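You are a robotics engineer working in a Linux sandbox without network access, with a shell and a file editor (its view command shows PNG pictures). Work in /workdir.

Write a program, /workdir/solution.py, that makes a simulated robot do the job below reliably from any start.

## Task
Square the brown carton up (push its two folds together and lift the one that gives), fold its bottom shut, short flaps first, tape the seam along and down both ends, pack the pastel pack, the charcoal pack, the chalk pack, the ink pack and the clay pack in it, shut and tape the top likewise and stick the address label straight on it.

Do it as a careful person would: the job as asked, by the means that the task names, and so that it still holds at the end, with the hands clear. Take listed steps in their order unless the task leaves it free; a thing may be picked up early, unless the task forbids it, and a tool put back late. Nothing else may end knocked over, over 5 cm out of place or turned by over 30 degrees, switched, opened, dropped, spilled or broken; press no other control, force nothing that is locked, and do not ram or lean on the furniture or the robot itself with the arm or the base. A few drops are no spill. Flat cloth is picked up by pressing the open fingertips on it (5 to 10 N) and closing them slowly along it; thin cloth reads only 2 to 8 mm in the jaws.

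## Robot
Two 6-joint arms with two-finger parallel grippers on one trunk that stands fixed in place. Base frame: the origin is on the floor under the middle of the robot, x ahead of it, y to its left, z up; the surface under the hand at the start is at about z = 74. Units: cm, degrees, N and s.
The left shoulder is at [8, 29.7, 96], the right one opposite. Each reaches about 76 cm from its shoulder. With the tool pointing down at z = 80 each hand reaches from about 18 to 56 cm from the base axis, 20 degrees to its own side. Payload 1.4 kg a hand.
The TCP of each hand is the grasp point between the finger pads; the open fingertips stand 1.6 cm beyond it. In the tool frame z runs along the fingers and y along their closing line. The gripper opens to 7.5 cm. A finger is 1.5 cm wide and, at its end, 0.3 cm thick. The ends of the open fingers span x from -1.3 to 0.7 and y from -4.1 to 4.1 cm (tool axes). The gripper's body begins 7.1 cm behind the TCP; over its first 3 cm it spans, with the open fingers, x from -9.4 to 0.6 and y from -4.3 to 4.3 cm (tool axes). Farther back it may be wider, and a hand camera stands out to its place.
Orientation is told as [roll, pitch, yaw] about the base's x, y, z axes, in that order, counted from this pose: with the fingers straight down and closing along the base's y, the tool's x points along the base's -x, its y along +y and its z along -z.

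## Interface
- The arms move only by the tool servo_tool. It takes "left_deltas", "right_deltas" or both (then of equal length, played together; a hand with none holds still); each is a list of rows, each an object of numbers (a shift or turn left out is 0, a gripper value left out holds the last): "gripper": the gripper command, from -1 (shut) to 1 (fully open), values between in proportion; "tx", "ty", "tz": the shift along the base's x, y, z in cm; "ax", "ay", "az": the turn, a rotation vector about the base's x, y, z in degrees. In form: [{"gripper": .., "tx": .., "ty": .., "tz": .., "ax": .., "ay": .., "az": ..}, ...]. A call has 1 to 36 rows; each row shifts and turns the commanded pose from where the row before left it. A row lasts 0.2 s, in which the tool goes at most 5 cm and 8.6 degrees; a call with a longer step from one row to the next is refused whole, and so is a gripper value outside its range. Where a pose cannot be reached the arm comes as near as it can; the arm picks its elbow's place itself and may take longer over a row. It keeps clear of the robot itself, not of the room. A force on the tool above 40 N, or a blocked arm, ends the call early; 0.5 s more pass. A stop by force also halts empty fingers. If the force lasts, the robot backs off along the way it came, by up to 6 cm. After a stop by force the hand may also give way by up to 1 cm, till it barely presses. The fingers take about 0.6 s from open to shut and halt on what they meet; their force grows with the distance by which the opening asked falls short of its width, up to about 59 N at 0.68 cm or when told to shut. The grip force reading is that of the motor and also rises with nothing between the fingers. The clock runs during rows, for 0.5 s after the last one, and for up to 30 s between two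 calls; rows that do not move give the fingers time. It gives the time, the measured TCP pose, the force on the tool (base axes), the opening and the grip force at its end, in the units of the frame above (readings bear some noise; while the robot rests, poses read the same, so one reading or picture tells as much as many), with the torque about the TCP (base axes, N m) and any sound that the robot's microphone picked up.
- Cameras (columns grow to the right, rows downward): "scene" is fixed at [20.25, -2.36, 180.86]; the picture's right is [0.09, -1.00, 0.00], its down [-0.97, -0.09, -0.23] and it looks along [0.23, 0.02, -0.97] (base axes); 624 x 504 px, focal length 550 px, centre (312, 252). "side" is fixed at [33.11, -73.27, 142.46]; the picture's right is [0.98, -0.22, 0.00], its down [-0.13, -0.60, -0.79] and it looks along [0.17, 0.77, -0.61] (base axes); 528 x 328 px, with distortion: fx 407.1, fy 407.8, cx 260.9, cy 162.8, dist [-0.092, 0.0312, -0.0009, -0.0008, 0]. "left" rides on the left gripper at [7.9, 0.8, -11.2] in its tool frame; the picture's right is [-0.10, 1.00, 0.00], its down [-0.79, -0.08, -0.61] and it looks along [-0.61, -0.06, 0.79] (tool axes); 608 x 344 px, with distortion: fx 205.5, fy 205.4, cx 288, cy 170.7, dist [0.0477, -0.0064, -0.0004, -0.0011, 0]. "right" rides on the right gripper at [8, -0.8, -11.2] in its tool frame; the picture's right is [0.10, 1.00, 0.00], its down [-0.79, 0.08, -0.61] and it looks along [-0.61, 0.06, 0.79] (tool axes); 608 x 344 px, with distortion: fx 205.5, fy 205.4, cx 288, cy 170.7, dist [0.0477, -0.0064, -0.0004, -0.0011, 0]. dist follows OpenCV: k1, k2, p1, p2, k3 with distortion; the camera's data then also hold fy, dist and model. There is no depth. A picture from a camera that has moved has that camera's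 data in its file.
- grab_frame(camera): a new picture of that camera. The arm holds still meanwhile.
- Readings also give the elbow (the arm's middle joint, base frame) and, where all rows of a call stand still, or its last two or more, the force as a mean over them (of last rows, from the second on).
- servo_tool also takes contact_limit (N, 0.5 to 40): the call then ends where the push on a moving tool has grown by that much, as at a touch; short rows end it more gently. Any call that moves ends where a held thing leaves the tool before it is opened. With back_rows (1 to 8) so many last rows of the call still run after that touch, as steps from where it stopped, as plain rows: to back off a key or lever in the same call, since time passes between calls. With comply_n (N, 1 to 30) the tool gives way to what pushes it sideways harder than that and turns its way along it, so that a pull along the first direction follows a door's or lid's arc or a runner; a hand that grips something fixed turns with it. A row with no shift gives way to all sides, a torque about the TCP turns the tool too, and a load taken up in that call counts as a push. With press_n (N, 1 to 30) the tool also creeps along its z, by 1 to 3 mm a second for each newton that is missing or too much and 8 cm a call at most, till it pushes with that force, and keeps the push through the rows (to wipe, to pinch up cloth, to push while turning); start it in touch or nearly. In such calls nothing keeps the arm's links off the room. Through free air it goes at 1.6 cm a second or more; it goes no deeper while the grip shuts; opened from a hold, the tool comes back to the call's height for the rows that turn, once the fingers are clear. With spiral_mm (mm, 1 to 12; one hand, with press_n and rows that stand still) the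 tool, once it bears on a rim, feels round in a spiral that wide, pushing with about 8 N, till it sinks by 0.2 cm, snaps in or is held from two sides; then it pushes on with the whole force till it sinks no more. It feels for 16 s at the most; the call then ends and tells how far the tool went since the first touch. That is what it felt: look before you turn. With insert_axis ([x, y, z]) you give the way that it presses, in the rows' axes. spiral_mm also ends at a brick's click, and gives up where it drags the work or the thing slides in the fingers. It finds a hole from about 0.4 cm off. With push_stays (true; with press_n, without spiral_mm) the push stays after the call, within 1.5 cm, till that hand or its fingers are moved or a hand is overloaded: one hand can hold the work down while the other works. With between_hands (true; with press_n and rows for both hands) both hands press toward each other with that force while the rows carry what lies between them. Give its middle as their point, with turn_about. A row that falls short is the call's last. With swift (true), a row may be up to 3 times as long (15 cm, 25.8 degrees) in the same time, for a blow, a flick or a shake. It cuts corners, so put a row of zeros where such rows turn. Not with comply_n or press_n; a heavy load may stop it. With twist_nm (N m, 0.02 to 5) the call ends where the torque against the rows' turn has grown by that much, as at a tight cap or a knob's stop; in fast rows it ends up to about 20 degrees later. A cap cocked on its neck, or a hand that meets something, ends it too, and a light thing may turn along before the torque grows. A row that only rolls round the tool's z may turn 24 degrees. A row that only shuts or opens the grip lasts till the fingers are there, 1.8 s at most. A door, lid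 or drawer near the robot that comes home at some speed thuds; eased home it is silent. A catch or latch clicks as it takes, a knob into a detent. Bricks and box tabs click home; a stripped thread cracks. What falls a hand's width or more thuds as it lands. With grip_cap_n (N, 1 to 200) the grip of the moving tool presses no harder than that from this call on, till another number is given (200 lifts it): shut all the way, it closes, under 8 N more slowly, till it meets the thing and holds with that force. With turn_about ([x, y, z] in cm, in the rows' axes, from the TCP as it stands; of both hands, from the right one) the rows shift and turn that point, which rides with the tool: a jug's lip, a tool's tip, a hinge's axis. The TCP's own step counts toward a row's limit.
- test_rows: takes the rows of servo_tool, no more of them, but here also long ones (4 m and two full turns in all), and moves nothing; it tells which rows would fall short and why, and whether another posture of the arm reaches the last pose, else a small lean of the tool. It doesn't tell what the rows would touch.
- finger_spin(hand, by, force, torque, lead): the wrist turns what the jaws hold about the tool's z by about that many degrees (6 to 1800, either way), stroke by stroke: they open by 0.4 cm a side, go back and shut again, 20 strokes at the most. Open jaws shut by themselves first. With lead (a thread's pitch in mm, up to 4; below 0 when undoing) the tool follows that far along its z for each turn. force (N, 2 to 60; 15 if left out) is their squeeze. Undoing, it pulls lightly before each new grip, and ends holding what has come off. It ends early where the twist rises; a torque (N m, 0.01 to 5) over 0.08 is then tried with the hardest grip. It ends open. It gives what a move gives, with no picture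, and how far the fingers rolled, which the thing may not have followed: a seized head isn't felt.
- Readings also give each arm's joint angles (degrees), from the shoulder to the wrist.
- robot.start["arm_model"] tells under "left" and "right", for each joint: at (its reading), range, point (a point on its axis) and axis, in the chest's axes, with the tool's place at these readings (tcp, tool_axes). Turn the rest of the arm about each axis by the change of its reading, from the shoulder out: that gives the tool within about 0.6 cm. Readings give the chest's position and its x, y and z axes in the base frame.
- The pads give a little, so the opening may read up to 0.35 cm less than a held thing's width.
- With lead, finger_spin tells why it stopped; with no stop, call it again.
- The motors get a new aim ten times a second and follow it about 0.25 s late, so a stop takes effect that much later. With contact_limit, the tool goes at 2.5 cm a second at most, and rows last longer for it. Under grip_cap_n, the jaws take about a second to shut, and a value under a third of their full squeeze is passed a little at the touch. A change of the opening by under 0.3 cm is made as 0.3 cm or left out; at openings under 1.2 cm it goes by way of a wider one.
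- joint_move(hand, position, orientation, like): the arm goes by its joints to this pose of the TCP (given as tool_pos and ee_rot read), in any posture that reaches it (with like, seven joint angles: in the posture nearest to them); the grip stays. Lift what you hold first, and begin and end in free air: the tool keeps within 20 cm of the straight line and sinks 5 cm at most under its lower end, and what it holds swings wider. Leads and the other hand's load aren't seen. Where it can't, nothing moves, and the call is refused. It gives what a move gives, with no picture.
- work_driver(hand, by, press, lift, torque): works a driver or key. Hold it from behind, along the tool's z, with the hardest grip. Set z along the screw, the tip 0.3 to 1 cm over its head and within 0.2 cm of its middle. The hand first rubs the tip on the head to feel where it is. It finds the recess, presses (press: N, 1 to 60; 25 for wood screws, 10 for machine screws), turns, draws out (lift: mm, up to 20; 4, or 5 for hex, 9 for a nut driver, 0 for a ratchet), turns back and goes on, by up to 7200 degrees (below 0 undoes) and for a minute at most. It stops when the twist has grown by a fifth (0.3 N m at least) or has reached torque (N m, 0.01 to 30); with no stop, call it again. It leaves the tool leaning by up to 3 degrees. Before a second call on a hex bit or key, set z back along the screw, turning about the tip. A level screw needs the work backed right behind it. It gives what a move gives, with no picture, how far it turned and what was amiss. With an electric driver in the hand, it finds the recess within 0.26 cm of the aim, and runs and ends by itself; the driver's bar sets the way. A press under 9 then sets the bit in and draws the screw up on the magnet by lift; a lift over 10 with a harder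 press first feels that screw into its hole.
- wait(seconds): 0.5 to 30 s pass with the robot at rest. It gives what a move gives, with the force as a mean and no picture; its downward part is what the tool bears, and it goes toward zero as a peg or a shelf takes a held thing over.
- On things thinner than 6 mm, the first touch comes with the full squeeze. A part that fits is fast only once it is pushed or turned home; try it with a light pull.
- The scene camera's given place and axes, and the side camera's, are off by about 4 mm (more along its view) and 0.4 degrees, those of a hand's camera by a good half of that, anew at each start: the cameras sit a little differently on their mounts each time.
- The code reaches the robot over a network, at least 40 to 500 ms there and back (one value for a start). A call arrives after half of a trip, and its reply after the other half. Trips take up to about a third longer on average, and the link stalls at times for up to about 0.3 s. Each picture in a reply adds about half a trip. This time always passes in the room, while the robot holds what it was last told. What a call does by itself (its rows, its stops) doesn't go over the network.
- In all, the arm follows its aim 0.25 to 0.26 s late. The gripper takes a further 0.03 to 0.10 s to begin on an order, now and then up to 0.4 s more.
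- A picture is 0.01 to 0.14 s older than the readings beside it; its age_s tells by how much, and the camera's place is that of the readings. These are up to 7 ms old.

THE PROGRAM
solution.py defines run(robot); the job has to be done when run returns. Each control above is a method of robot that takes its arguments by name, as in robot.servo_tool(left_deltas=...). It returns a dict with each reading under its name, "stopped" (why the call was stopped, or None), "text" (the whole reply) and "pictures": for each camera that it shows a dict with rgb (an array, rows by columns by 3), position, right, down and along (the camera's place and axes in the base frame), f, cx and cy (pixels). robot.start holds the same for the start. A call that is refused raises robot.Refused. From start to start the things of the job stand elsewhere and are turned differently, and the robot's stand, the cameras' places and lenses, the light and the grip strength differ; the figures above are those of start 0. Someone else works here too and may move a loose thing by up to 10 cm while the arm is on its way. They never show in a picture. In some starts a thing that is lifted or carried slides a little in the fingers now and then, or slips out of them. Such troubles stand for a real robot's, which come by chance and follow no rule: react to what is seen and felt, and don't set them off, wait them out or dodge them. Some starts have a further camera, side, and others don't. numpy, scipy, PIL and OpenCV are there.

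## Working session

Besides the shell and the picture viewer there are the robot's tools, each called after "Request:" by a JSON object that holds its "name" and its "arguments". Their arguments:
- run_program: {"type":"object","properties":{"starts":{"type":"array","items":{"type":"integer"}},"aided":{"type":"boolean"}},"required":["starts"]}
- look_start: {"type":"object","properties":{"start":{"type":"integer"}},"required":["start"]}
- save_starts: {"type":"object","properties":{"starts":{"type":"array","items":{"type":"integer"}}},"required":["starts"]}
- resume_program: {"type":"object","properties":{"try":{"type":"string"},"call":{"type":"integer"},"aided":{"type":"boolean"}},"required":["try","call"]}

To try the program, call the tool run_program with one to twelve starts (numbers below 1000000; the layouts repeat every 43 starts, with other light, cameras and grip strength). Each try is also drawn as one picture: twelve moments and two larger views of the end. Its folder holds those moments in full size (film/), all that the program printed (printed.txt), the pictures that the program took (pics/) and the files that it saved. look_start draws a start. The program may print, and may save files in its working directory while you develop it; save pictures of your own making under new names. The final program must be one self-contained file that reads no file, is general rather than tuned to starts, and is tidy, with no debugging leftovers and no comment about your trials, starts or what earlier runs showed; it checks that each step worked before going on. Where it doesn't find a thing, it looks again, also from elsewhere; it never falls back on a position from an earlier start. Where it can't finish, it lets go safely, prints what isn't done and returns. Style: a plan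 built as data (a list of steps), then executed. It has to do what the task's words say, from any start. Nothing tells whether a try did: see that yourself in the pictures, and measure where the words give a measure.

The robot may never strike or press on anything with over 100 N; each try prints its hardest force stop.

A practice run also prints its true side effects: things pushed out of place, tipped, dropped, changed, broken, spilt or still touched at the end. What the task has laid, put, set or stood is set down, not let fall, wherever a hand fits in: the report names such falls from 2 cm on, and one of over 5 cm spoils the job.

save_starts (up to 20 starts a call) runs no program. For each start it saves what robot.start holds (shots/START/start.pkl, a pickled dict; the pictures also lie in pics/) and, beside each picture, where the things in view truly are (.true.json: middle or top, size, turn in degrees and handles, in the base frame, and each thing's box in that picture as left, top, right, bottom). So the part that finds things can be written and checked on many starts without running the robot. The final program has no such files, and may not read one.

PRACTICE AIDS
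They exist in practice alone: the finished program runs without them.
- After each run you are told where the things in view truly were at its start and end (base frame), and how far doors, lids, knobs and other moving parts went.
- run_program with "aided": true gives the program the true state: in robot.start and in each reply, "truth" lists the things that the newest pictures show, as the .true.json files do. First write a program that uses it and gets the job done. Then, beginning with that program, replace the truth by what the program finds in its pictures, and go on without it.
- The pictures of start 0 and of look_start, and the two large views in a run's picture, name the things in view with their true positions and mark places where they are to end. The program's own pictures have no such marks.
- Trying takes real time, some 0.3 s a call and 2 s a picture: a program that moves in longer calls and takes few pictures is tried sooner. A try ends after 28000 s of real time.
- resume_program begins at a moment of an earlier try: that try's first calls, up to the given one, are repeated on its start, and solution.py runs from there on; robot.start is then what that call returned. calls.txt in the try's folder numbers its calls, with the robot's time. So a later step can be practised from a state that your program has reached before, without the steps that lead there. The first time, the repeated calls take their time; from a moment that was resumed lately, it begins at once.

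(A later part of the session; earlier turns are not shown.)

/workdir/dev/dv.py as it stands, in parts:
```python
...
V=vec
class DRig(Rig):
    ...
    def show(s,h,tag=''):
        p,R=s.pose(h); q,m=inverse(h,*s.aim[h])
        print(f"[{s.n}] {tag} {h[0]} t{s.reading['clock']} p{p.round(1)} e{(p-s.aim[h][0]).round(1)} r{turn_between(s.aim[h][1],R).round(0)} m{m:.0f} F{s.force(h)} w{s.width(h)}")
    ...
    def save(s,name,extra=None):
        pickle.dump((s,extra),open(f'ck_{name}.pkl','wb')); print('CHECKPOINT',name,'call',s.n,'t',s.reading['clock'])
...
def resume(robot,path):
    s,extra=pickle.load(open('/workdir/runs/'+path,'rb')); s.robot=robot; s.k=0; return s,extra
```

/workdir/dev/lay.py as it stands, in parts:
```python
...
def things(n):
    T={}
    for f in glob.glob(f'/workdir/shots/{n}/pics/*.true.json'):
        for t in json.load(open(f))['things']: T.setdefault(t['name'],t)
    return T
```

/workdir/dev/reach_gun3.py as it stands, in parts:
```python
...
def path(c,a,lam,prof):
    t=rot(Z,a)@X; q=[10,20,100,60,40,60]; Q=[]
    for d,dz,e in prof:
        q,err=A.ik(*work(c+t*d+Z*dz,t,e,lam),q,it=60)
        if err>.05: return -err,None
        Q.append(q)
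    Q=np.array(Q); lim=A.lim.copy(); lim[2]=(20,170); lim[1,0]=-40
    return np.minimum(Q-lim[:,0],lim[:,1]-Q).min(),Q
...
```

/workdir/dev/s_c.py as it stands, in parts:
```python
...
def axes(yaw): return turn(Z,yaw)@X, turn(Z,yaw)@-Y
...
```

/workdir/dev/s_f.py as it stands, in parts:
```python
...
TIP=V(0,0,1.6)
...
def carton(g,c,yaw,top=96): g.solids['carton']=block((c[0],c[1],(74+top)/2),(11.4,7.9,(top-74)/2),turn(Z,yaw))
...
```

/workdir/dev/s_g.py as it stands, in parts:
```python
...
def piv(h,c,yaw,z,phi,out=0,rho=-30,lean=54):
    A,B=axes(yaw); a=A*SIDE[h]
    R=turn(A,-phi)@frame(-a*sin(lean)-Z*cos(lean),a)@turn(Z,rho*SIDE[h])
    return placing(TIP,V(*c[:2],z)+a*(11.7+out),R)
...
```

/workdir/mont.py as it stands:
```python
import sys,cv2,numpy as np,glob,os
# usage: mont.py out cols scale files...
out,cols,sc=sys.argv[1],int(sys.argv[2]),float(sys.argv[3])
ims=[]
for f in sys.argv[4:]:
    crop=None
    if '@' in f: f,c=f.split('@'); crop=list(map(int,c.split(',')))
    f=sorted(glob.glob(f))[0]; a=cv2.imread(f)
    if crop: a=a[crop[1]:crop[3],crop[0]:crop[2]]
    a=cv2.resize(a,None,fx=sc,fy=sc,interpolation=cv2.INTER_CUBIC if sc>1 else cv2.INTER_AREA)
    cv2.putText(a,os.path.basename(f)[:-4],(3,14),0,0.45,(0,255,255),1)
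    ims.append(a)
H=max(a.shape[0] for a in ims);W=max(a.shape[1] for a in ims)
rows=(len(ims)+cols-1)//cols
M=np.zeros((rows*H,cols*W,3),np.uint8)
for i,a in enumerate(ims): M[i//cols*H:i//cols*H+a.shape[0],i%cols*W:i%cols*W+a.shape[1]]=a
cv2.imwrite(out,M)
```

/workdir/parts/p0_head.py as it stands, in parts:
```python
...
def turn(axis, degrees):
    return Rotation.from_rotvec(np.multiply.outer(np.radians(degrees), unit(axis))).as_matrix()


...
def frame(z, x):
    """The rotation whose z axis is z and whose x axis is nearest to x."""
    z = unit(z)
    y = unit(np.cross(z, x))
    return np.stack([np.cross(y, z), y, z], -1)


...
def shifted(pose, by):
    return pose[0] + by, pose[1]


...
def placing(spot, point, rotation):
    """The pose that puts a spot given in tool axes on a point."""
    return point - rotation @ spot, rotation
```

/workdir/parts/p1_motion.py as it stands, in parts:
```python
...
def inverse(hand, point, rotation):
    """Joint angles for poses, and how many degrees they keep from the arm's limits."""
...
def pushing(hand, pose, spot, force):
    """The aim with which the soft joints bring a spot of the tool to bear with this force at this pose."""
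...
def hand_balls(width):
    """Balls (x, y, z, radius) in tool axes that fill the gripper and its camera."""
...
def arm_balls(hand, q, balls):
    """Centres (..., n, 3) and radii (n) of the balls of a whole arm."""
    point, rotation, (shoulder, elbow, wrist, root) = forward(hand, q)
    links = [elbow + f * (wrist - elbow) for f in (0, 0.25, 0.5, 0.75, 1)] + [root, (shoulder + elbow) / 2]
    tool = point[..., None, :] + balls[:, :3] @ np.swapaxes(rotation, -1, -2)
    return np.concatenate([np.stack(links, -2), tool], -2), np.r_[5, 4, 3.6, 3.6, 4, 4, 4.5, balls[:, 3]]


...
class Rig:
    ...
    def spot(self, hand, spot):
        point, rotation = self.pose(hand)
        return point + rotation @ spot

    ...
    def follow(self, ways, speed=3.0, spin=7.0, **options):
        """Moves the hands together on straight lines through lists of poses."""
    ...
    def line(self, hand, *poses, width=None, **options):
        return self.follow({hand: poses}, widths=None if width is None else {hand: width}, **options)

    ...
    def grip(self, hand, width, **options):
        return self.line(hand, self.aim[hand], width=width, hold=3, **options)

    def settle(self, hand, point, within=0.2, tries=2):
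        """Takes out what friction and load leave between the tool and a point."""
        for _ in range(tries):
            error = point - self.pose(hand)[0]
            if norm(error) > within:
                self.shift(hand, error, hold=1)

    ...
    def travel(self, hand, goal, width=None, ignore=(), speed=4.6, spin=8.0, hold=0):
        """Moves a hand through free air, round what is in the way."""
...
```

```bash
cd /workdir && cat dev/s_c.py dev/s_d.py dev/s_e.py dev/s_f.py
```

```text
from dv import *
def axes(yaw): return turn(Z,yaw)@X, turn(Z,yaw)@-Y
def short_pose(h,c,yaw,zh,th,out=0,r=5.8,pitch=10):
    A,B=axes(yaw); a=A*SIDE[h]
    lean=np.interp(th,[0,35,80,100,130,160],[4,8,40,40,28,12]); w=43-lean
    dirn=lambda t: cos(t)*Z-sin(t)*a
    hinge=V(*c[:2],zh)+a*11.2
    p=hinge+7.5*dirn(th)-(7.5-r)*dirn(max(th,w)); n=dirn(max(th,w)+90)
    R=turn(A,-pitch)@frame(-a*sin(lean)-Z*cos(lean),a)
    o=V(np.interp(th,[45,80],[-0.7,0.4]),0,1.6)
    return placing(o,p-n*(0.2+out),R),o,n
def hold_short(h,c,yaw,zh,depth):
    A,B=axes(yaw); R=frame(B*sin(28)-Z*cos(28),-B)
    return placing(V(0,0,1.6),V(*c[:2],zh+3)+A*SIDE[h]*11.2+B*0.5-R[:,2]*(4.5-depth)/cos(28),R)
def hold_long(h,c,yaw,zh,depth,lean=38,at=7.0,side=-1):
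    A,B=axes(yaw); a=A*SIDE[h]
    R=frame(-a*sin(lean)-Z*cos(lean),a)
    tip=V(*c[:2],zh+7.85-4.5)+a*at+B*side*7.7-R[:,2]*(4.5-depth)/cos(lean)
    return placing(V(0,0,1.6),tip,R)
def take(g,h,pose):
    g.travel(h,pose(-2),width=5,hold=1); g.line(h,pose(4.5),speed=2,hold=1); g.settle(h,pose(4.5)[0]); g.grip(h,0)
def short(g,h,c,yaw,zh,hold=3,r=5.8):
    o='left' if h=='right' else 'right'; A,B=axes(yaw); a=A*SIDE[h]
    g.travel(h,short_pose(h,c,yaw,zh,0,3)[0],width=0,hold=1)
    rest=g.aim[o]; p0=g.pose(o)[0]; moved=np.zeros(3); F=8.; dr=0; side=0
    def aims(th,F):
        pose,spot,n=short_pose(h,c+moved+B*side,yaw,zh,th,r=r+dr)
        return pushing(h,pose,spot,F*n),pushing(o,rest,V(0,0,0),-0.7*F*n*(1,1,0))
    g.follow(dict(zip((h,o),zip(aims(0,0),aims(15,3.5),aims(30,6)))),speed=1.2,spin=5); goal=30
    for i in range(20):
        moved=(g.pose(o)[0]-p0)*(1,1,0)
        d=g.spot(h,short_pose(h,c,yaw,zh,goal)[1])-(V(*c[:2],zh)+a*11.2+moved)
        th=(np.degrees(np.arctan2(-d@a,d[2]))+40)%360-38; rm=np.hypot(d@a,d[2])
        g.box('goal %d th %d r %.1f F %.1f dr %.1f'%(goal,th,rm,F,dr))
        if th>152: break
        F=np.clip(F+0.12*(goal+8-th),3,12) if i else F; dr=np.clip(dr+0.6*(r-rm),-1.5,1.5); side=np.clip(side-0.5*d@B,-1.5,1.5)
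        goal=min(th+8,152); g.follow(dict(zip((h,o),zip(aims(goal,F)))),speed=1.2,spin=5)
    g.wait(hold); g.box('held')
    g.follow({h:[short_pose(h,c,yaw,zh,th)[0] for th in (130,100)]+[short_pose(h,c,yaw,zh,80,4)[0],short_pose(h,c,yaw,zh,30,7)[0]],o:[rest]*4},speed=2)
    return g.box('free')
def shorts(g,c,yaw,zh):
    g.solids['carton']=block((c[0],c[1],zh-4.8),(11.3,7.8,12.5),turn(Z,yaw))
    take(g,'left',lambda d:hold_short('left',c,yaw,zh,d)); g.box('held')
    short(g,'right',c,yaw,zh)
    take(g,'right',lambda d:hold_long('right',c,yaw,zh,d)); g.box('held')
    g.grip('left',5); g.line('left',hold_short('left',c,yaw,zh,-2)); g.box('changed')
    short(g,'left',c,yaw,zh)
from s_c import *
LT=V(0.4,0,1.6)
def long_pose(h,c,yaw,zh,th,out=0,r=5.9):
    A,B=axes(yaw); a=A*SIDE[h]; b=B*SIDE[h]
    dirn=lambda t: cos(t)*Z-sin(t)*b
    hinge=V(*c[:2],zh+0.35)+b*7.7+a*np.interp(th,[30,90],[0.5,4])
    w=np.interp(th,[0,90],[25,5])*SIDE[h]*(1 if h=='left' else 0.3)
    R=turn(A,-w)@frame(-a*sin(46)-Z*cos(46),a); n=dirn(th+90)
    return placing(LT,hinge+r*dirn(th)-n*(np.interp(th,[0,35],[1.3,0.4])+out),R),n,hinge,b
def longs(g,c,yaw,zh,r=5.9):
    A,B=axes(yaw)
    for h in SIDE: g.travel(h,long_pose(h,c,yaw,zh,0,2.5)[0],width=0,hold=1)
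    F={h:9. for h in SIDE}; dr={h:0 for h in SIDE}
    def aim(h,th,F):
        pose,n,_,_=long_pose(h,c,yaw,zh,th,r=r+dr[h]); return pushing(h,pose,LT,F*n)
    g.follow({h:[aim(h,0,0),aim(h,10,4),aim(h,20,7)] for h in SIDE},speed=1.2,spin=5); goal=20
    for i in range(12):
        ths={}
        for h in SIDE:
            _,n,hinge,b=long_pose(h,c,yaw,zh,goal); d=g.spot(h,LT)+0.4*n-hinge
            ths[h]=np.degrees(np.arctan2(-d@b,d[2])); rm=np.hypot(d@b,d[2]); dr[h]=np.clip(dr[h]+0.6*(r-rm),-1.5,1.5)
            if i: F[h]=np.clip(F[h]+0.12*(goal+6-ths[h]),4,13)
            print('   ',h,'th %d r %.1f F %.1f'%(ths[h],rm,F[h]),end='')
        g.box(' goal %d'%goal)
        if min(ths.values())>83 or goal>=90: break
        goal=min(np.mean(list(ths.values()))+8,90); g.follow({h:[aim(h,goal,F[h])] for h in SIDE},speed=1.2,spin=5)
    g.follow({h:[aim(h,90,11)] for h in SIDE},speed=1.2); g.wait(5); g.box('held')
    for h in SIDE: g.show(h)
    g.follow({h:[aim(h,70,0),aim(h,45,0),shifted(aim(h,40,0),Z*3+A*SIDE[h]*5)] for h in SIDE},speed=1.5,hold=2); return g.box('free')
def seam_pose(c,yaw,zh,up,at=8,lean=35):
    A,B=axes(yaw)
    return placing(LT,V(*c[:2],zh+0.55+up)+A*at,frame(-A*sin(lean)-Z*cos(lean),A))
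def hold_seam(g,c,yaw,zh,F=18):
    h='left'; g.travel(h,seam_pose(c,yaw,zh,7),width=7.5,hold=1); g.line(h,seam_pose(c,yaw,zh,4.5),hold=1); g.settle(h,seam_pose(c,yaw,zh,4.5)[0]); g.box('over')
    for up,f,w in ((3,6,7.5),(2,10,6),(1,13,4.5),(0,F,4)):
        g.line(h,pushing(h,seam_pose(c,yaw,zh,up),LT,-Z*f),width=w,speed=1,hold=1); g.box(up); g.show(h)
from s_d import *
ROLLER=V(23.5,-3.5,0); ROLL=V(13,2.6,0); COM=V(11,1,0)
PLAIN=(V(1.5,0,-0.8),DOWN); FLIPPED=(V(5,0,-0.8),np.diag([1.,-1,-1]))
GUNBALLS=np.array([(13,2.6,0,5.5),(23.3,-3,1.3,1.8),(23.3,-3,-1.3,1.8),(19.5,0,0,2.7)]+[(x,0,0,1.5) for x in (-5,-2,1,4)])
def compose(a,b): return a[0]+a[1]@b[0],a[1]@b[1]
def inv(a): return -a[1].T@a[0],a[1].T
def local(grasp,p): return grasp[1].T@(p-grasp[0])
def carrying(pose,grasp,force=np.zeros(3)):
    h='right'; q=inverse(h,*pose)[0]
    a=inverse(h,*pushing(h,pose,local(grasp,COM),4.5*Z))[0]; b=inverse(h,*pushing(h,pose,local(grasp,ROLLER),force))[0]
    return forward(h,np.clip(a+b-q,JOINT_LOW+1,JOINT_HIGH-1))[:2]
def take_gun(g,G,grasp):
    h='right'; P=compose(G,grasp); g.solids.pop('gun',None); g.solids['gun']=block(G[0]+G[1]@V(16,1.5,0),(9,6.5,2.9),G[1])
    g.travel(h,shifted(P,Z*6),width=6,hold=1); g.settle(h,P[0]+Z*6,0.3,1); g.shift(h,-Z*6,speed=2,hold=1); g.settle(h,P[0],0.25); g.show(h,'at handle'); g.grip(h,0); g.show(h,'shut')
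    del g.solids['gun']; g.load[h]=np.array([(*local(grasp,b[:3]),b[3]) for b in GUNBALLS])
    g.line(h,carrying(shifted(P,Z*2.5),grasp),speed=1,hold=1); g.show(h,'lifted')
def put_gun(g,G,grasp):
    h='right'; P=compose(G,grasp)
    g.line(h,carrying(shifted(P,Z*2.5),grasp),speed=2,spin=5); g.line(h,shifted(P,Z*0.2),speed=0.6,hold=1); g.show(h,'down')
    g.grip(h,6); g.load[h]=np.zeros((0,4)); g.shift(h,Z*6)
def gun_truth(g,cam='right'):
    g.pic(cam,'gun'); t=g.truth['red tape gun']; print('gun',t['handles'],t['yaw'],t['tilt']); return V(*t['handles'][0]),turn(Z,t['yaw'])
def work(c,yaw,top,s,dz,e,side=0):
    t,B=axes(yaw); x=-(cos(e)*t+sin(e)*Z); R=frame(np.cross(Z,t),x)
    return compose(placing(ROLLER,V(*c[:2],top+dz)+t*s+B*side,R),FLIPPED)
def roller(g,c,yaw,top):
    t,B=axes(yaw); d=g.spot('right',local(FLIPPED,ROLLER))-V(*c[:2],top); x=g.pose('right')[1][:,0]
    return V(d@t,d[2],d@B,np.degrees(np.arctan2(-x[2],-x@t)))
def gun_aim(c,yaw,top,s,dz,e,ft=0,fz=0,side=0):
    h='right'; t,B=axes(yaw); pose=work(c,yaw,top,s,dz,e,side); q=inverse(h,*pose)[0]
    a=inverse(h,*pushing(h,pose,local(FLIPPED,COM),2.5*Z))[0]; b=inverse(h,*pushing(h,pose,local(FLIPPED,ROLLER),ft*t+fz*Z))[0]
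    return forward(h,np.clip(a+b-q,JOINT_LOW+1,JOINT_HIGH-1))[:2]
import s_e
from s_e import *
TIP=V(0,0,1.6)
FLIPPED=s_e.FLIPPED=(V(5,0,-0.8),turn(Y,-25)@np.diag([1.,-1,-1]))
def sq_pose(h,c,yaw,z,out=0,lean=52,side=0):
    A,B=axes(yaw); a=A*SIDE[h]; d=turn(Z,yaw if h=='left' else min(yaw,100))@X*SIDE[h]
    R=frame(-d*sin(lean)-Z*cos(lean),d)
    if h=='right': R=turn(d,10)@R
    return placing(TIP,V(*c[:2],z)+a*(11.4+0.6+out)+B*side,R)
def sq_aim(h,c,yaw,z,F,**k): return pushing(h,sq_pose(h,c,yaw,z,**k),TIP,-axes(yaw)[0]*SIDE[h]*F)
def carton(g,c,yaw,top=96): g.solids['carton']=block((c[0],c[1],(74+top)/2),(11.4,7.9,(top-74)/2),turn(Z,yaw))
def steer(g,c,yaw,z,c2,yaw2,F=4):
    for h in SIDE: g.travel(h,sq_pose(h,c,yaw,z,2.5),width=7.5 if h=='left' else 0,hold=1)
    g.follow({h:[sq_aim(h,c,yaw,z,0),sq_aim(h,c,yaw,z,F)] for h in SIDE},speed=1,hold=1); g.box('squeezed')
    for h in SIDE: g.show(h)
    g.follow({h:[sq_aim(h,V(*c[:2])+f*(V(*c2[:2])-c[:2]),yaw+f*(yaw2-yaw),z,F) for f in np.linspace(0.2,1,5)] for h in SIDE},speed=1.2,spin=4,hold=2); g.box('steered')
    g.follow({h:[sq_aim(h,c2,yaw2,z,0),sq_pose(h,c2,yaw2,z,3)] for h in SIDE},speed=1.2); return g.box('free')
def anchor_pose(c,yaw,top,up,s=0,b=3):
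    t,B=axes(yaw); d=turn(Z,yaw+120)@X
    return placing(TIP,V(*c[:2],top+0.4+up)+s*t+b*B,frame(d*sin(50)-Z*cos(50),-d)@turn(Z,270))
def roller(g,c,yaw,top):
    t,B=axes(yaw); d=g.spot('right',local(FLIPPED,ROLLER))-V(*c[:2],top); x=g.pose('right')[1]@FLIPPED[1].T@X
    return V(d@t,d[2],d@B,np.degrees(np.arctan2(-x[2],-x@t)))
def hold_seam(g,c,yaw,zh,F=18,at=7):
    h='left'; P=lambda up: seam_pose(c,yaw,zh,up,at=at,lean=40)
    g.travel(h,P(8),width=7.5,hold=1); g.line(h,P(4.5),hold=1); g.settle(h,P(4.5)[0]); g.box('over')
    for up,f,w in ((3,6,7.5),(2,10,6),(1,13,4.5),(0,F,4)):
        g.line(h,pushing(h,P(up),LT,-Z*f),width=w,speed=1)
    g.show(h)
def tape1(g,c,yaw,top):
    h='right'; t,B=axes(yaw); side=0
    def go(*pts,pic=False,speed=0.8):
        nonlocal side
        g.line(h,*[gun_aim(c,yaw,top,*p,side=side) for p in pts],speed=speed,spin=4); r=roller(g,c,yaw,top); side=np.clip(side-0.6*r[2],-2,2)
        print('want',pts[-1],'got',r.round(1),'F',(g.force(h)@t).round(1),g.force(h)[2],end=' '); g.box('')
        if pic: g.pic('scene','t'); g.pic('left','t')
    return go
def eye_pose(g,h,eye,target,high=22):
    s=SIDE[h]; Rc=Rotation.from_matrix(np.array([(-0.10*s,1,0),(-0.79,-0.08*s,-0.61),(-0.61,-0.06*s,0.79)]).T).as_matrix(); best=[]
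    for a in range(0,360,15):
        R=frame(target-eye,X+Z)@turn(Z,a)@turn(X,-high)@Rc.T; P=placing(V(7.9,0.8*s,-11.2),eye,R); q,m=inverse(h,*P)
        best.append((min(m,20)+5*min(g.clearance(h,q,0),4),a,P))
    return max(best,key=lambda x:x[0])
def look(g,h,eye,target,name='v'):
    b=eye_pose(g,h,eye,target); 
    if b[0]<22: print('poor look',b[0]); return
    g.travel(h,b[2],width=0 if not len(g.load[h]) else None,hold=1); return g.pic(h,name)
def true_roller(g,c,yaw,top):
    t,B=axes(yaw); g.call('grab_frame',camera='right'); T=g.truth['red tape gun']; H=V(*T['handles'][0])-V(*c[:2],top); d=V(*T['centre'])-V(*T['handles'][0])
    z=complex(d@t,d[2]); z=z/abs(z)*np.sqrt(max(9.51**2-(d@B)**2,1))*np.exp(1j*np.radians(18.9))*23.76/9.51
    return V(H@t+z.real,H[2]+z.imag,H@B+2.5*d@B,np.degrees(np.angle(-z))-8.47)
```

```bash
cd /workdir && cat > solution.py <<'EOF'
import sys; sys.path.insert(0,'/workdir/dev')
from s_g import *
def run(robot):
    g,(c,yaw)=resume(robot,'069_start39/ck_straight.pkl')
    z,F=82.6,7
    P=lambda h,c,yaw,z,phi,out=0: piv(h,c,yaw,z,phi,out,rho=-70,lean=42)
    for h in SIDE: print(h,[int(inverse(h,*P(h,c,yaw,zz,ph))[1]) for zz in (82.6,90) for ph in (40,20,0,-20,-40)])
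    for h in SIDE: g.travel(h,P(h,c,yaw,z,20,2.5),width=0,hold=1)
    for h in SIDE: g.settle(h,P(h,c,yaw,z,20,2.5)[0],0.2,1)
    def both(*a,**k):
        g.follow({h:[pushing(h,P(h,*x[:4]),TIP,-axes(x[1])[0]*SIDE[h]*x[4]+0.45*Z*(x[2]>86)) for x in a] for h in SIDE},**k); g.box(str(a[-1][2:])); print('     tips',[(g.spot(h,TIP)-V(*c[:2],0)).round(1) for h in SIDE])
    both((c,yaw,z,20,0),(c,yaw,z,20,F),speed=1,hold=1)
    c,yaw=V(41,0),90
    both((c,yaw,z,20,F),speed=1,spin=4)
    both((c,yaw,90,20,F),speed=1,spin=4); both((c,yaw,90,-20,F),spin=5,hold=3); both((c,yaw,90,0,F),spin=5,hold=1); g.pic('scene')
    both((c,yaw,82.3,0,F),speed=0.8,hold=1);
    g.follow({h:[P(h,c,yaw,82.6,0),P(h,c,yaw,82.6,0,3)] for h in SIDE},speed=1.2); return g.box('free')
EOF
```

```text
(no output)
```

Request:
{"name": "resume_program", "arguments": {"try": "069_start39", "call": 268, "aided": true}}

```text
start 39: the program ran to its end; ended at 392 s after 19 calls; force stops 0; side effects: none; picture: runs/071_start39/film.png
truly, at the start (base frame, cm): brown carton middle [33.1, 3.2, 74.2], turned -80.0 degrees; pastel pack middle [41.2, 26.0, 75.2], turned -178.0 degrees; brown carton inside top [28.7, 2.5, 81.8], turned -80.0 degrees; charcoal pack middle [30.7, 37.0, 75.1], turned 94.0 degrees; chalk pack middle [55.1, 13.8, 75.4], turned -60.0 degrees; ink pack middle [63.8, 33.4, 76.0], turned -92.0 degrees; clay pack middle [63.3, 2.5, 75.2], turned -75.0 degrees; address label middle [68.5, -21.7, 81.5], turned -100.0 degrees; brown carton front bottom flap middle [24.3, 1.8, 74.2], turned to 0.0 degrees (shut 90.0, open 0.0); brown carton left bottom flap middle [24.1, 5.3, 74.8], turned to 0.0 degrees (shut 90.0, open 0.0); brown carton back bottom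 flap middle [26.8, -13.0, 75.1], turned to 0.0 degrees (shut 90.0, open 0.0); brown carton left wall middle [32.5, 6.7, 74.8], turned to 2.0 degrees (shut 90.0, open 0.0); brown carton back wall middle [35.6, -11.5, 75.1], turned to 178.0 degrees (shut 90.0, open 0.0); brown carton right bottom flap middle [27.8, -16.4, 74.4], turned to -0.0 degrees (shut 90.0, open 0.0); brown carton right wall middle [36.2, -15.0, 74.4], turned to 2.0 degrees (shut 90.0, open 0.0); brown carton front top flap middle [41.8, 4.7, 74.2], turned to 0.0 degrees (shut 90.0, open 0.0)
truly, at the end (base frame, cm): brown carton middle [50.2, 0.0, 79.2], turned -93.0 degrees; pastel pack middle [41.2, 26.0, 75.2], turned -178.0 degrees; brown carton inside top [42.5, 0.3, 74.8], turned -93.0 degrees; charcoal pack middle [30.7, 37.0, 75.1], turned 94.0 degrees; chalk pack middle [55.1, 13.8, 75.4], turned -60.0 degrees; ink pack middle [63.8, 33.4, 76.0], turned -92.0 degrees; clay pack middle [63.3, 2.5, 75.2], turned -75.0 degrees; address label middle [68.5, -21.7, 81.5], turned -100.0 degrees; brown carton left top flap middle [43.0, 11.1, 87.7], turned to 0.9 degrees (shut 90.0, open 0.0); brown carton right top flap middle [41.9, -11.1, 87.7], turned to 1.2 degrees (shut 90.0, open 0.0); brown carton right wall middle [41.9, -11.2, 79.2], turned to 87.5 degrees (shut 90.0, open 0.0); brown carton left wall middle [43.0, 11.2, 79.2], turned to 87.5 degrees (shut 90.0, open 0.0); brown carton right bottom flap middle [42.0, -7.3, 74.6], turned to 90.6 degrees (shut 90.0, open 0.0); brown carton left bottom flap middle [43.0, 7.4, 74.8], turned to 93.0 degrees (shut 90.0, open 0.0); brown carton back top flap middle [34.9, 0.1, 88.1], turned to 1.3 degrees (shut 90.0, open 0.0); brown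 carton back wall middle [34.8, 0.1, 79.2], turned to 92.5 degrees (shut 90.0, open 0.0)
truly, parts that move: brown carton front bottom flap turns from 90 (shut) to 0 (open) degrees: 0 at the start, 0 to 90.4 on the way, 90.4 at the end; brown carton left bottom flap turns from 90 (shut) to 0 (open) degrees: 0 at the start, 0 to 95.6 on the way, 93 at the end; brown carton back bottom flap turns from 90 (shut) to 0 (open) degrees: 0 at the start, 0 to 90.3 on the way, 90.3 at the end; brown carton left wall turns from 90 (shut) to 0 (open) degrees: 2 at the start, 2 to 87.6 on the way, 87.5 at the end; brown carton back wall turns from 90 (shut) to 0 (open) degrees: 178 at the start, 92.5 to 178 on the way, 92.5 at the end; brown carton right bottom flap turns from 90 (shut) to 0 (open) degrees: -0 at the start, -0 to 91.4 on the way, 90.6 at the end; brown carton right wall turns from 90 (shut) to 0 (open) degrees: 2 at the start, 2 to 87.5 on the way, 87.5 at the end; brown carton front top flap turns from 90 (shut) to 0 (open) degrees: 0 at the start, -0.2 to 0.8 on the way, -0.2 at the end
left [27, 45, 46, 28, 0, 34, 50, 40, 15, -10]
right [25, 43, 47, 32, 4, 33, 51, 43, 19, -6]
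(82.6, 20, 7) c [38.   0.5 86.7] yaw 89.0 axis [[0.0, 0.0, 1.0]] shear 87.6 bb90 fb90 lb96 rb91 F [-2.  5.  0.] [-3. -5.  0.]
     tips [array([-0.4, 11.3, 82.8]), array([ -0.8, -11.4,  83.1])]
(82.6, 20, 7) c [41.3  0.2 86.6] yaw 91.0 axis [[0.0, 0.0, 1.0]] shear 87.6 bb90 fb90 lb96 rb91 F [-4.  6.  0.] [-3. -6.  1.]
     tips [array([-0.5, 11.2, 82.8]), array([ -0.2, -11.4,  83.1])]
(90, 20, 7) c [41.4  0.2 92.4] yaw 91.0 axis [[0.05, 0.02, 1.0]] shear 87.6 bb90 fb90 lb96 rb91 F [-1.  6. -2.] [ 0. -6. -1.]
     tips [array([-0.5, 11.3, 88.5]), array([ -0.2, -11.4,  89.2])]
(90, -20, 7) c [40.6  0.  85.5] yaw 87.0 axis [[-0.33, -0.03, -0.94]] shear 87.5 lb93 rb91 F [-4.  6. -1.] [-5. -6. -1.]
     tips [array([-0. , 11.3, 90. ]), array([ -0.6, -11.4,  90.3])]
(90, 0, 7) c [42.  -0.1 85.4] yaw 88.0 axis [[-0.05, -0.07, -1.0]] shear 87.5 lb93 rb91 F [ 4.  7. -1.] [ 4. -6. -1.]
     tips [array([ 0. , 11.3, 89.6]), array([ -0.2, -11.4,  90.1])]
(82.3, 0, 7) c [42.4  0.  79.6] yaw 87.0 axis [[0.0, -0.03, -1.0]] shear 87.5 lb93 rb91 F [-0.  7.  5.] [ 0. -7.  1.]
     tips [array([ 0.4, 11.2, 84. ]), array([  0. , -11.5,  83.6])]
free c [42.5  0.  79.2] yaw 87.0 axis [[0.0, 0.0, -1.0]] shear 87.5 lb93 rb91 F [ 0. -0.  0.] [-1.  1.  0.]
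```

```bash
cd /workdir
cat dev/lay.py | head -40; python3 - <<'EOF'
import json,glob,numpy as np
T=json.load(open('/workdir/shots/39/pics/000_scene.true.json')) if glob.glob('/workdir/shots/39/pics/000_scene.true.json') else None
print(glob.glob('/workdir/shots/39/pics/*'))
for t in (T if isinstance(T,list) else T.get('things',T)):
    if 'label' in t['name'] or 'pastel' in t['name']: print(t)
EOF
```

```text
import json,glob,numpy as np
def things(n):
    T={}
    for f in glob.glob(f'/workdir/shots/{n}/pics/*.true.json'):
        for t in json.load(open(f))['things']: T.setdefault(t['name'],t)
    return T
['/workdir/shots/39/pics/000_scene.png', '/workdir/shots/39/pics/000_left.json', '/workdir/shots/39/pics/000_left.png', '/workdir/shots/39/pics/000_side.true.json', '/workdir/shots/39/pics/000_scene.json', '/workdir/shots/39/pics/000_scene.true.json', '/workdir/shots/39/pics/000_right.true.json', '/workdir/shots/39/pics/000_right.png', '/workdir/shots/39/pics/000_left.true.json', '/workdir/shots/39/pics/000_side.json', '/workdir/shots/39/pics/000_right.json', '/workdir/shots/39/pics/000_side.png']
{'name': 'pastel pack', 'centre': [41.2, 26.0, 75.2], 'size': [5.6, 8.5, 2.4], 'yaw': -178.0, 'tilt': 0, 'foot_top_z': [74.0, 76.4], 'box': [223, 304, 241, 332]}
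{'name': 'address label', 'centre': [68.5, -21.7, 81.5], 'size': [7.6, 11.4, 0.0], 'yaw': -100.0, 'tilt': 0, 'foot_top_z': [81.4, 81.6], 'box': [321, 126, 360, 171]}
```

```bash
cd /workdir && python3 - <<'EOF'
import sys; sys.path.insert(0,'dev')
from lay import *
np.set_printoptions(precision=0,suppress=True,linewidth=200)
for n in range(40):
    T=things(n); s='%2d '%n
    c=T['brown carton']; y=np.radians(c['yaw']); m=np.array(c['centre'][:2])+7.5*np.array([np.cos(y),np.sin(y)])
    s+='C(%2.0f,%2.0f)%4d '%(*m,c['yaw']+90)
    for k in ('pastel','charcoal','chalk','ink','clay'):
        t=T.get(k+' pack')
        if not t: s+='     --none--     '; continue
        d=np.array(t['centre'][:2])-(6,30); r=np.hypot(*d); a=(t['yaw']+90-np.degrees(np.arctan2(d[1],d[0]))+90)%180-90
        s+='(%2.0f,%2.0f)r%2.0f a%3d| '%(*t['centre'][:2],r,a)
    t=T.get('address label')
    if t: s+='L(%2.0f,%3.0f)%4d r%2.0f'%(*t['centre'][:2],t['yaw']+90,np.hypot(t['centre'][0]-6,t['centre'][1]+30))
    print(s)
EOF
```

```text
 0 C(42,-4)  19 (40,22)r35 a-72| (43,33)r37 a-12| (55,28)r49 a-12| (66,22)r60 a -6| (65,13)r62 a  4| L(72,-23) -29 r66
 1 C(37,-2)   2 (42,24)r36 a-61| (30,28)r24 a 44| (59, 3)r59 a-22| (55,37)r50 a 21| (52,23)r46 a 84| L(66,-24)  12 r60
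 2 C(36,-0)   4 (27,28)r21 a-33| (26,37)r22 a-17| (54,12)r52 a-81| (41,32)r35 a 39| (54,24)r48 a 30| L(61,-26)  11 r55
 3 C(33,-2)  22 (26,25)r21 a-15| (30,37)r25 a-82| (45,37)r40 a-16| (61,21)r55 a-87| (49,25)r43 a 76| L(61,-21) -33 r56
 4 C(40,-2)   0 (36,24)r31 a 85| (31,36)r26 a-48| (58,36)r52 a-55| (48,29)r42 a-57| (60,22)r55 a-47| L(64,-21)   0 r59
 5 C(36,-2)   0 (23,24)r18 a-60| (30,23)r25 a-76| (53,29)r47 a 20| (53, 7)r52 a-14| (53,20)r48 a 22| L(60,-21)   0 r54
 6 C(43,-2)  10 (30,35)r24 a-33| (46,36)r40 a-55| (44,25)r38 a-12| (55,31)r49 a-75| (58,20)r53 a-29| L(64,-20)  -4 r58
 7 C(39,-2)  -4 (33,24)r28 a -5| (49,24)r43 a-77| (62,29)r56 a 85| (41,36)r36 a 51| (62,15)r58 a 80| L(63,-22)  -2 r58
 8 C(31,-3) -12 (28,25)r23 a 12| (24,35)r19 a 86| (42,24)r36 a 50| (42,35)r36 a 27| (55,29)r49 a-73| L(64,-22)  24 r59
 9 C(35, 2)  13 (32,29)r26 a 21| (30,39)r25 a  0| (44,31)r39 a-23| (66,26)r60 a -5| (62,11)r60 a 85| L(74,-19) -25 r68Traceback (most recent call last):
  File "<stdin>", line 6, in <module>
KeyError: 'brown carton'
```

```bash
cd /workdir && python3 - <<'EOF'
import sys; sys.path.insert(0,'dev')
from lay import *
np.set_printoptions(precision=0,suppress=True,linewidth=200)
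for n in range(10,40):
    T=things(n); s='%2d '%n
    c=T.get('brown carton')
    if c:
      y=np.radians(c['yaw']); m=np.array(c['centre'][:2])+7.5*np.array([np.cos(y),np.sin(y)])
      s+='C(%2.0f,%2.0f)%4d '%(*m,c['yaw']+90)
    else: s+='C ---------- '
    for k in ('pastel','charcoal','chalk','ink','clay'):
        t=T.get(k+' pack')
        if not t: s+='     --none--    | '; continue
        d=np.array(t['centre'][:2])-(6,30); r=np.hypot(*d); a=(t['yaw']+90-np.degrees(np.arctan2(d[1],d[0]))+90)%180-90
        s+='(%2.0f,%2.0f)r%2.0f a%3d| '%(*t['centre'][:2],r,a)
    t=T.get('address label')
    if t: s+='L(%2.0f,%3.0f)%4d r%2.0f'%(*t['centre'][:2],t['yaw']+90,np.hypot(t['centre'][0]-6,t['centre'][1]+30))
    print(s)
EOF
```

```text
10 C ---------- (46,28)r40 a 52| (39,36)r34 a -9| (71, 8)r68 a 64| (68,24)r62 a 72| (72,36)r66 a -4| L(74,-16)   0 r70
11 C(39,-1)   4 (32,28)r26 a 79| (62,36)r57 a 30| (42,32)r36 a-26| (38,42)r34 a-12| (58,21)r53 a 35| L(74,-13)   8 r70
12 C ---------- (56,25)r51 a-72| (42,28)r36 a 41| (65,12)r61 a 37| (65,31)r59 a-83| (54,36)r49 a 60| L(77,-23)   6 r72
13 C(40,-2)   0 (34,28)r28 a 21| (40,40)r35 a-19| (45,21)r40 a 11| (49,31)r43 a  2| (61,36)r56 a -4| L(64,-21)   0 r59
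14 C(40,-2)   0 (42,34)r36 a 79| (29,36)r24 a 64| (50,24)r44 a 80| (64,36)r58 a-79| (58,14)r54 a  4| L(64,-21)   0 r59
15 C(40,-2)   0 (35,23)r29 a-31| (39,38)r34 a 82| (61,36)r55 a-81| (62,24)r56 a-64| (64,13)r60 a 43| L(64,-21)   0 r59
16 C(50,-2)   0 (38,22)r33 a 30| (44,35)r38 a-10| (49,23)r43 a 88| (54,37)r48 a 64| (74,21)r69 a 83| L(74,-21)   0 r69
17 C(39, 0)  21 (38,30)r32 a 65| (28,34)r22 a 72| (61, 6)r60 a 66| (48,34)r42 a-77| (56,35)r50 a 36| L(69,-23) -18 r63
18 C(35,11) -22 (24,32)r18 a 89| (31,46)r29 a-88| (42,44)r38 a 82| (50,41)r46 a-88| (54,33)r48 a -1| L(68,-10)  21 r65
19 C(40,-2)   0 (41,33)r35 a 82| (29,35)r23 a-15| (59,11)r56 a 36| (50,31)r44 a-28| (63,26)r57 a 50| L(64,-21)   0 r59
20 C ---------- (42,30)r37 a  5| (51,42)r46 a 54| (58,31)r52 a 29| (72,14)r68 a-61| (71,38)r66 a-64| L(75,-21)  -3 r70
21 C(37, 6)  14 (39,41)r35 a 23| (63,44)r59 a-75| (62, 6)r61 a-71| (53,46)r49 a 14| (61,31)r55 a  5| L(72,-12)  -1 r69
22 C(36,-2)   0 (24,24)r19 a 60| (54,22)r48 a 73| (36,28)r30 a  2| (48,39)r43 a 46| (52, 5)r53 a-67| L(60,-21)   0 r54
23 C(37, 3)  13 (33,28)r27 a  3| (30,38)r25 a-34| (61,14)r57 a-28| (52,24)r46 a 18| (58,33)r52 a-74| L(67,-25)   0 r61
24 C(37, 8)   9 (33,34)r28 a-70| (45,42)r41 a -8| (56,31)r50 a-22| (57,40)r52 a -7| (54,18)r50 a  9| L(65,-12)  12 r62
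25 C(35,-3)   4 (43,26)r37 a-69| (41,35)r36 a-15| (56,13)r53 a-73| (33,21)r28 a-83| (56,30)r50 a -2| L(75,-20)  10 r70
26 C(50,-2)   0 (46,24)r40 a-79| (48,35)r42 a 26| (60,27)r54 a 40| (72,19)r67 a 18| (72, 9)r70 a 18| L(74,-25)   8 r68
27 C(35,-2)   3 (32,26)r27 a  3| (43,24)r37 a 87| (57,-1)r59 a -6| (52,27)r46 a-14| (39,35)r34 a-81| L(60,-24)  13 r54
28 C(47,-3)   6 (49,22)r44 a 52| (40,36)r35 a-78| (69, 8)r67 a-20| (61,37)r56 a 83| (72,20)r67 a 73| L(75,-24) -12 r70
29 C(41,-1)   5 (29,23)r24 a-79| (44,36)r38 a-13| (40,26)r34 a-58| (62,14)r58 a 64| (61,28)r55 a 69| L(67,-20)   4 r61
30 C(40,-2)   0 (60, 5)r59 a 84| (28,28)r22 a 88| (44,21)r39 a  4| (38,38)r33 a 31| (59,18)r54 a 17| L(64,-21)   0 r59
31 C(44,-3)   1 (41,23)r36 a 76| (34,38)r29 a 17| (68,10)r66 a-10| (44,41)r40 a-22| (56,36)r50 a 32| L(70,-26)  -6 r64
32 C(38,-3)  12 (32,23)r26 a-77| (36,37)r31 a  4| (56,16)r52 a 34| (46,36)r41 a 66| (49,26)r44 a-38| L(68,-18)  -4 r63
33 C(46, 2)   3 (48,31)r42 a-34| (36,32)r30 a 75| (64,10)r61 a-44| (45,42)r41 a-34| (64,23)r59 a-57| L(68,-14)  12 r65
34 C(39, 2)   0 (27,28)r21 a-45| (32,42)r29 a 34| (42,33)r36 a-79| (22,38)r18 a -1| (54,37)r48 a-52| L(59,-16)  11 r55
35 C(36,-2)   0 (38,23)r33 a 80| (29,35)r24 a-15| (58,10)r56 a -6| (42,39)r37 a-33| (58, 1)r59 a 16| L(60,-21)   0 r54
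36 C(36,-2)   0 (23,30)r17 a-13| (35,36)r29 a 79| (57, 0)r59 a 39| (58,35)r52 a 65| (55,18)r51 a-30| L(60,-21)   0 r54
37 C(26,-3) -13 (30,27)r24 a-47| (24,39)r20 a -9| (47,-2)r52 a-77| (44,36)r38 a-51| (45,26)r39 a-21| L(58,-21)  17 r53
38 C(40,-3)  11 (36,25)r30 a-61| (40,37)r35 a-78| (59,14)r56 a-62| (52,38)r47 a-37| (53,26)r47 a-65| L(69,-23)  11 r63
39 C(34,-4)  10 (41,26)r35 a-81| (31,37)r26 a-11| (55,14)r52 a 48| (64,33)r58 a -5| (63, 2)r64 a 40| L(68,-22) -10 r63
```

```bash
cd /workdir && cat > dev/reach_pack.py <<'EOF'
from dv import *
from lay import things
def grasp(p,yaw,pitch,roll):
    R=turn(Z,yaw)@turn(X,roll)@turn(Y,-pitch)@DOWN   # long axis along yaw
    return placing(V(0,0,1.0),V(*p[:2],75.3),R)
balls=hand_balls(7.5)
for r in (16,20,24,46,50,54,58,62,66,70,74):
    s='r%2d '%r
    for a in (0,20,40,55,70,80,90,-80,-70,-55,-40,-20):
        best=None
        for roll in (0,8,-8,15,-15,25,-25):
          for pitch in sorted(range(-70,71,5),key=abs):
            for flip in (0,180):
                P=grasp(V(6+r*cos(-15),30+r*sin(-15)),a-15+flip,pitch,roll); q,m=inverse('left',*P); q2,m2=inverse('left',P[0]+3*Z,P[1])
                if min(m,m2)<6: continue
                c,rad=arm_balls('left',q,balls)
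                low=(c[:,2]-rad)[[i for i in range(len(c)) if i not in range(7,11)]].min()
                if low>74.6: best=(roll,pitch,flip); break
            if best: break
          if best: break
        s+=' %3d/%3d%s'%(best[0],best[1],'f' if best[2] else ' ') if best else '    --   '
    print(s)
EOF
cd dev && python3 reach_pack.py
```

```text
r16    0/  0    0/  0    0/  0    0/  0    0/  0    0/  0    0/  0    0/  0    0/  0    0/  0    0/  0    0/  0 
r20    0/  0    0/  0    0/  0    0/  0    0/  0    0/  0    0/  0    0/  0    0/  0    0/  0    0/  0    0/  0 
r24    0/  0    0/  0    0/  0    0/  0    0/  0    0/  0    0/  0    0/  0    0/  0    0/  0    0/  0    0/  0 
r46    0/  0    0/  0    0/  0    0/  0    0/  0    0/  0    0/  0    0/  0    0/  0    0/  0    0/  0    0/  0 
r50    0/  5    0/  5    0/  5    0/  0    0/  0    0/  0    0/  0    0/  0    0/  0    0/  0    0/  5    0/  5 
r54    0/ 15    0/ 15    0/ 15    0/ 20    0/  0f   8/  0f   8/  0f   8/  0    0/  0f   0/ 20    0/ 15    0/ 15 
r58    0/ 25    0/ 25    0/ 30    0/ 35    8/ -5f  15/  0f  15/  0f  15/  0    8/ 25    0/ 35    0/ 30    0/ 25 
r62    0/ 35    0/ 35    0/ 40   -8/ 40  -15/ 35   25/  0f  25/  0f  25/  0   15/ 35    8/ 40    0/ 40    0/ 35 
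r66    0/ 45    0/ 45   -8/ 45  -15/ 50  -25/ 35     --       --       --     25/ 35   15/ 50    8/ 45    0/ 45 
r70     --    -15/ 50  -25/ 45     --       --       --       --       --       --       --     25/ 45   15/ 50 
r74     --       --       --       --       --       --       --       --       --       --       --       --   
```

```bash
cd /workdir && cat > dev/s_h.py <<'EOF'
from s_g import *
def label_pose(front,yaw,depth,pitch=0,roll=90):
    d=turn(Z,yaw)@X; z=d*cos(pitch)-Z*sin(pitch)
    return placing(TIP,front+z*depth,frame(z,-Z)@turn(Z,roll))
EOF
cat > solution.py <<'EOF'
import sys; sys.path.insert(0,'/workdir/dev')
from s_h import *
def run(robot):
    g,(c,yaw)=resume(robot,'069_start39/ck_straight.pkl'); h='right'
    g.pic('scene'); L=g.truth['address label']; print(L,g.truth.get('label feeder')); print(g.solids.keys())
    ly=L['yaw']+90; d=turn(Z,ly)@X; front=V(*L['centre'])-5.7*d
    for roll in (90,-90): print(roll,[inverse(h,*label_pose(front,ly,dd,p,roll))[1].round() for p in (0,15,30) for dd in (-5,2)])
    carton(g,c,yaw,92)
    g.travel('left',(V(30,25,98),DOWN),width=0)
    P=lambda dd,p=10: label_pose(front,ly,dd,p,90)
    g.travel(h,P(-4),width=3,hold=1); g.settle(h,P(-4)[0]); g.pic(h,'before'); g.pic('side')
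    g.line(h,P(1.8),speed=1,hold=1); g.settle(h,P(1.8)[0]); g.show(h); g.pic(h,'at'); g.save('at_label',(c,yaw,front,ly))
    g.grip(h,0); g.show(h); g.pic(h,'shut'); print(g.truth['address label'])
    for k in (3,6,9,12):
        g.line(h,shifted(P(1.8),-d*k*0.3+Z*k*0.8),speed=1,hold=1); g.show(h); g.pic(h,'pull'); print(g.truth['address label'])
    g.pic('side'); g.pic('scene')
EOF
```

```text
(no output)
```

Request:
{"name": "resume_program", "arguments": {"try": "069_start39", "call": 268, "aided": true}}

```text
start 39: the program ran to its end; ended at 392 s after 23 calls; force stops 0; side effects: none; picture: runs/072_start39/film.png
truly, at the start (base frame, cm): brown carton middle [33.1, 3.2, 74.2], turned -80.0 degrees; pastel pack middle [41.2, 26.0, 75.2], turned -178.0 degrees; brown carton inside top [28.7, 2.5, 81.8], turned -80.0 degrees; charcoal pack middle [30.7, 37.0, 75.1], turned 94.0 degrees; chalk pack middle [55.1, 13.8, 75.4], turned -60.0 degrees; ink pack middle [63.8, 33.4, 76.0], turned -92.0 degrees; clay pack middle [63.3, 2.5, 75.2], turned -75.0 degrees; address label middle [68.5, -21.7, 81.5], turned -100.0 degrees; brown carton front bottom flap middle [24.3, 1.8, 74.2], turned to 0.0 degrees (shut 90.0, open 0.0); brown carton left bottom flap middle [24.1, 5.3, 74.8], turned to 0.0 degrees (shut 90.0, open 0.0); brown carton back bottom flap middle [26.8, -13.0, 75.1], turned to 0.0 degrees (shut 90.0, open 0.0); brown carton left wall middle [32.5, 6.7, 74.8], turned to 2.0 degrees (shut 90.0, open 0.0); brown carton back wall middle [35.6, -11.5, 75.1], turned to 178.0 degrees (shut 90.0, open 0.0); brown carton right bottom flap middle [27.8, -16.4, 74.4], turned to -0.0 degrees (shut 90.0, open 0.0); brown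 carton right wall middle [36.2, -15.0, 74.4], turned to 2.0 degrees (shut 90.0, open 0.0); brown carton front top flap middle [41.8, 4.7, 74.2], turned to 0.0 degrees (shut 90.0, open 0.0)
truly, at the end (base frame, cm): brown carton middle [29.6, 1.2, 86.6], turned -93.0 degrees; pastel pack middle [41.2, 26.0, 75.2], turned -178.0 degrees; brown carton inside top [37.3, 0.8, 91.1], turned -93.0 degrees; charcoal pack middle [30.7, 37.0, 75.1], turned 94.0 degrees; chalk pack middle [55.1, 13.8, 75.4], turned -60.0 degrees; ink pack middle [63.8, 33.4, 76.0], turned -92.0 degrees; clay pack middle [63.3, 2.5, 75.2], turned -75.0 degrees; address label middle [68.5, -21.7, 81.5], turned -100.0 degrees; brown carton left wall middle [37.9, 11.6, 86.6], turned to 87.5 degrees (shut 90.0, open 0.0); label feeder middle [71.1, -22.1, 77.7], turned -100.0 degrees; brown carton left bottom flap middle [37.5, 7.8, 91.0], turned to 95.6 degrees (shut 90.0, open 0.0); red tape gun middle [44.9, -34.4, 76.9], turned 50.0 degrees; brown carton left top flap middle [37.9, 11.6, 78.2], turned to -0.0 degrees (shut 90.0, open 0.0); brown carton right wall middle [36.7, -10.7, 86.6], turned to 87.5 degrees (shut 90.0, open 0.0); brown carton front bottom flap middle [33.4, 1.0, 91.7], turned to 90.4 degrees (shut 90.0, open 0.0); brown carton back wall middle [44.9, -0.3, 86.6], turned to 92.5 degrees (shut 90.0, open 0.0)
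truly, parts that move: brown carton front bottom flap turns from 90 (shut) to 0 (open) degrees: 0 at the start, 0 to 90.4 on the way, 90.4 at the end; brown carton left bottom flap turns from 90 (shut) to 0 (open) degrees: 0 at the start, 0 to 95.6 on the way, 95.6 at the end; brown carton back bottom flap turns from 90 (shut) to 0 (open) degrees: 0 at the start, 0 to 90.3 on the way, 90.3 at the end; brown carton left wall turns from 90 (shut) to 0 (open) degrees: 2 at the start, 2 to 87.5 on the way, 87.5 at the end; brown carton back wall turns from 90 (shut) to 0 (open) degrees: 178 at the start, 92.5 to 178 on the way, 92.5 at the end; brown carton right bottom flap turns from 90 (shut) to 0 (open) degrees: -0 at the start, -0 to 91.4 on the way, 91.4 at the end; brown carton right wall turns from 90 (shut) to 0 (open) degrees: 2 at the start, 2 to 87.5 on the way, 87.5 at the end; brown carton front top flap turns from 90 (shut) to 0 (open) degrees: 0 at the start, 0 to 0 on the way, 0 at the end
{'name': 'address label', 'centre': [68.5, -21.7, 81.5], 'size': [7.6, 11.4, 0.0], 'yaw': -100.0, 'tilt': 0, 'foot_top_z': [81.4, 81.6]} None
dict_keys(['table', 'mount', 'mast', 'pastel', 'charcoal', 'chalk', 'ink', 'clay', 'carton', 'shirt', 'gun', 'wall'])
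90 [np.float64(-14.0), np.float64(0.0), np.float64(16.0), np.float64(22.0), np.float64(16.0), np.float64(18.0)]
-90 [np.float64(-4.0), np.float64(9.0), np.float64(27.0), np.float64(34.0), np.float64(47.0), np.float64(44.0)]
   route right [270] clearance [ 1.7  2.5  3.4  4.6  7.2  6.7  5.   5.3  2.   1.  -0.6]
[278]  r t382.6 p[ 63.3 -20.6  81.9] e[0.1 0.4 2.1] r[ 0. -2. -0.] m14 F[-3.9  0.9  4.6] w2.98
CHECKPOINT at_label call 279 t 382.6
[280]  r t384.4 p[ 63.2 -20.7  81.4] e[0.  0.3 1.5] r[ 0. -2. -0.] m14 F[-2.9  0.3  3.1] w0.0
{'name': 'address label', 'centre': [68.5, -21.7, 81.5], 'size': [7.6, 11.4, 0.0], 'yaw': -100.0, 'tilt': 0, 'foot_top_z': [81.4, 81.6]}
[282]  r t386.4 p[ 62.2 -20.6  83.4] e[ 0.  -0.1 -0.5] r[-0. -0. -0.] m17 F[ 1.3 -0.3 -3.2] w0.0
{'name': 'address label', 'centre': [68.5, -21.7, 81.5], 'size': [7.6, 11.4, 0.0], 'yaw': -100.0, 'tilt': 0, 'foot_top_z': [81.4, 81.6]}
[284]  r t388.0 p[ 61.4 -20.8  85.8] e[ 0.1 -0.4 -0.5] r[-0. -0. -0.] m19 F[ 1.9  0.3 -2.5] w0.0
{'name': 'address label', 'centre': [68.5, -21.7, 81.5], 'size': [7.6, 11.4, 0.0], 'yaw': -100.0, 'tilt': 0, 'foot_top_z': [81.4, 81.6]}
[286]  r t389.6 p[ 60.6 -20.6  88.2] e[ 0.1 -0.3 -0.5] r[-0. -0.  0.] m22 F[ 1.  -0.4 -3. ] w0.0
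{'name': 'address label', 'centre': [68.5, -21.7, 81.5], 'size': [7.6, 11.4, 0.0], 'yaw': -100.0, 'tilt': 0, 'foot_top_z': [81.4, 81.6]}
[288]  r t391.2 p[ 59.8 -20.3  90.9] e[ 0.3 -0.2 -0.1] r[-0. -0.  0.] m24 F[ 3.  -0.2 -2.3] w0.0
{'name': 'address label', 'centre': [68.5, -21.7, 81.5], 'size': [7.6, 11.4, 0.0], 'yaw': -100.0, 'tilt': 0, 'foot_top_z': [81.4, 81.6]}
```

```bash
cd /workdir && ls runs/072_start39/*.png && cd runs/072_start39 && python3 ../../mont.py ../../v/a.png 2 1.2 p02* p04*.png p06*.png p03*.png 2>&1 | tail -1; python3 ../../mont.py ../../v/a.png 2 1.2 p02*.png p04*.png p06*.png p03*.png
```

```text
runs/072_start39/film.png
runs/072_start39/p01__scene.png
runs/072_start39/p02_before_right.png
runs/072_start39/p03__side.png
runs/072_start39/p04_at_right.png
runs/072_start39/p05_shut_right.png
runs/072_start39/p06_pull_right.png
runs/072_start39/p07_pull_right.png
runs/072_start39/p08_pull_right.png
runs/072_start39/p09_pull_right.png
runs/072_start39/p10__side.png
runs/072_start39/p11__scene.png
```

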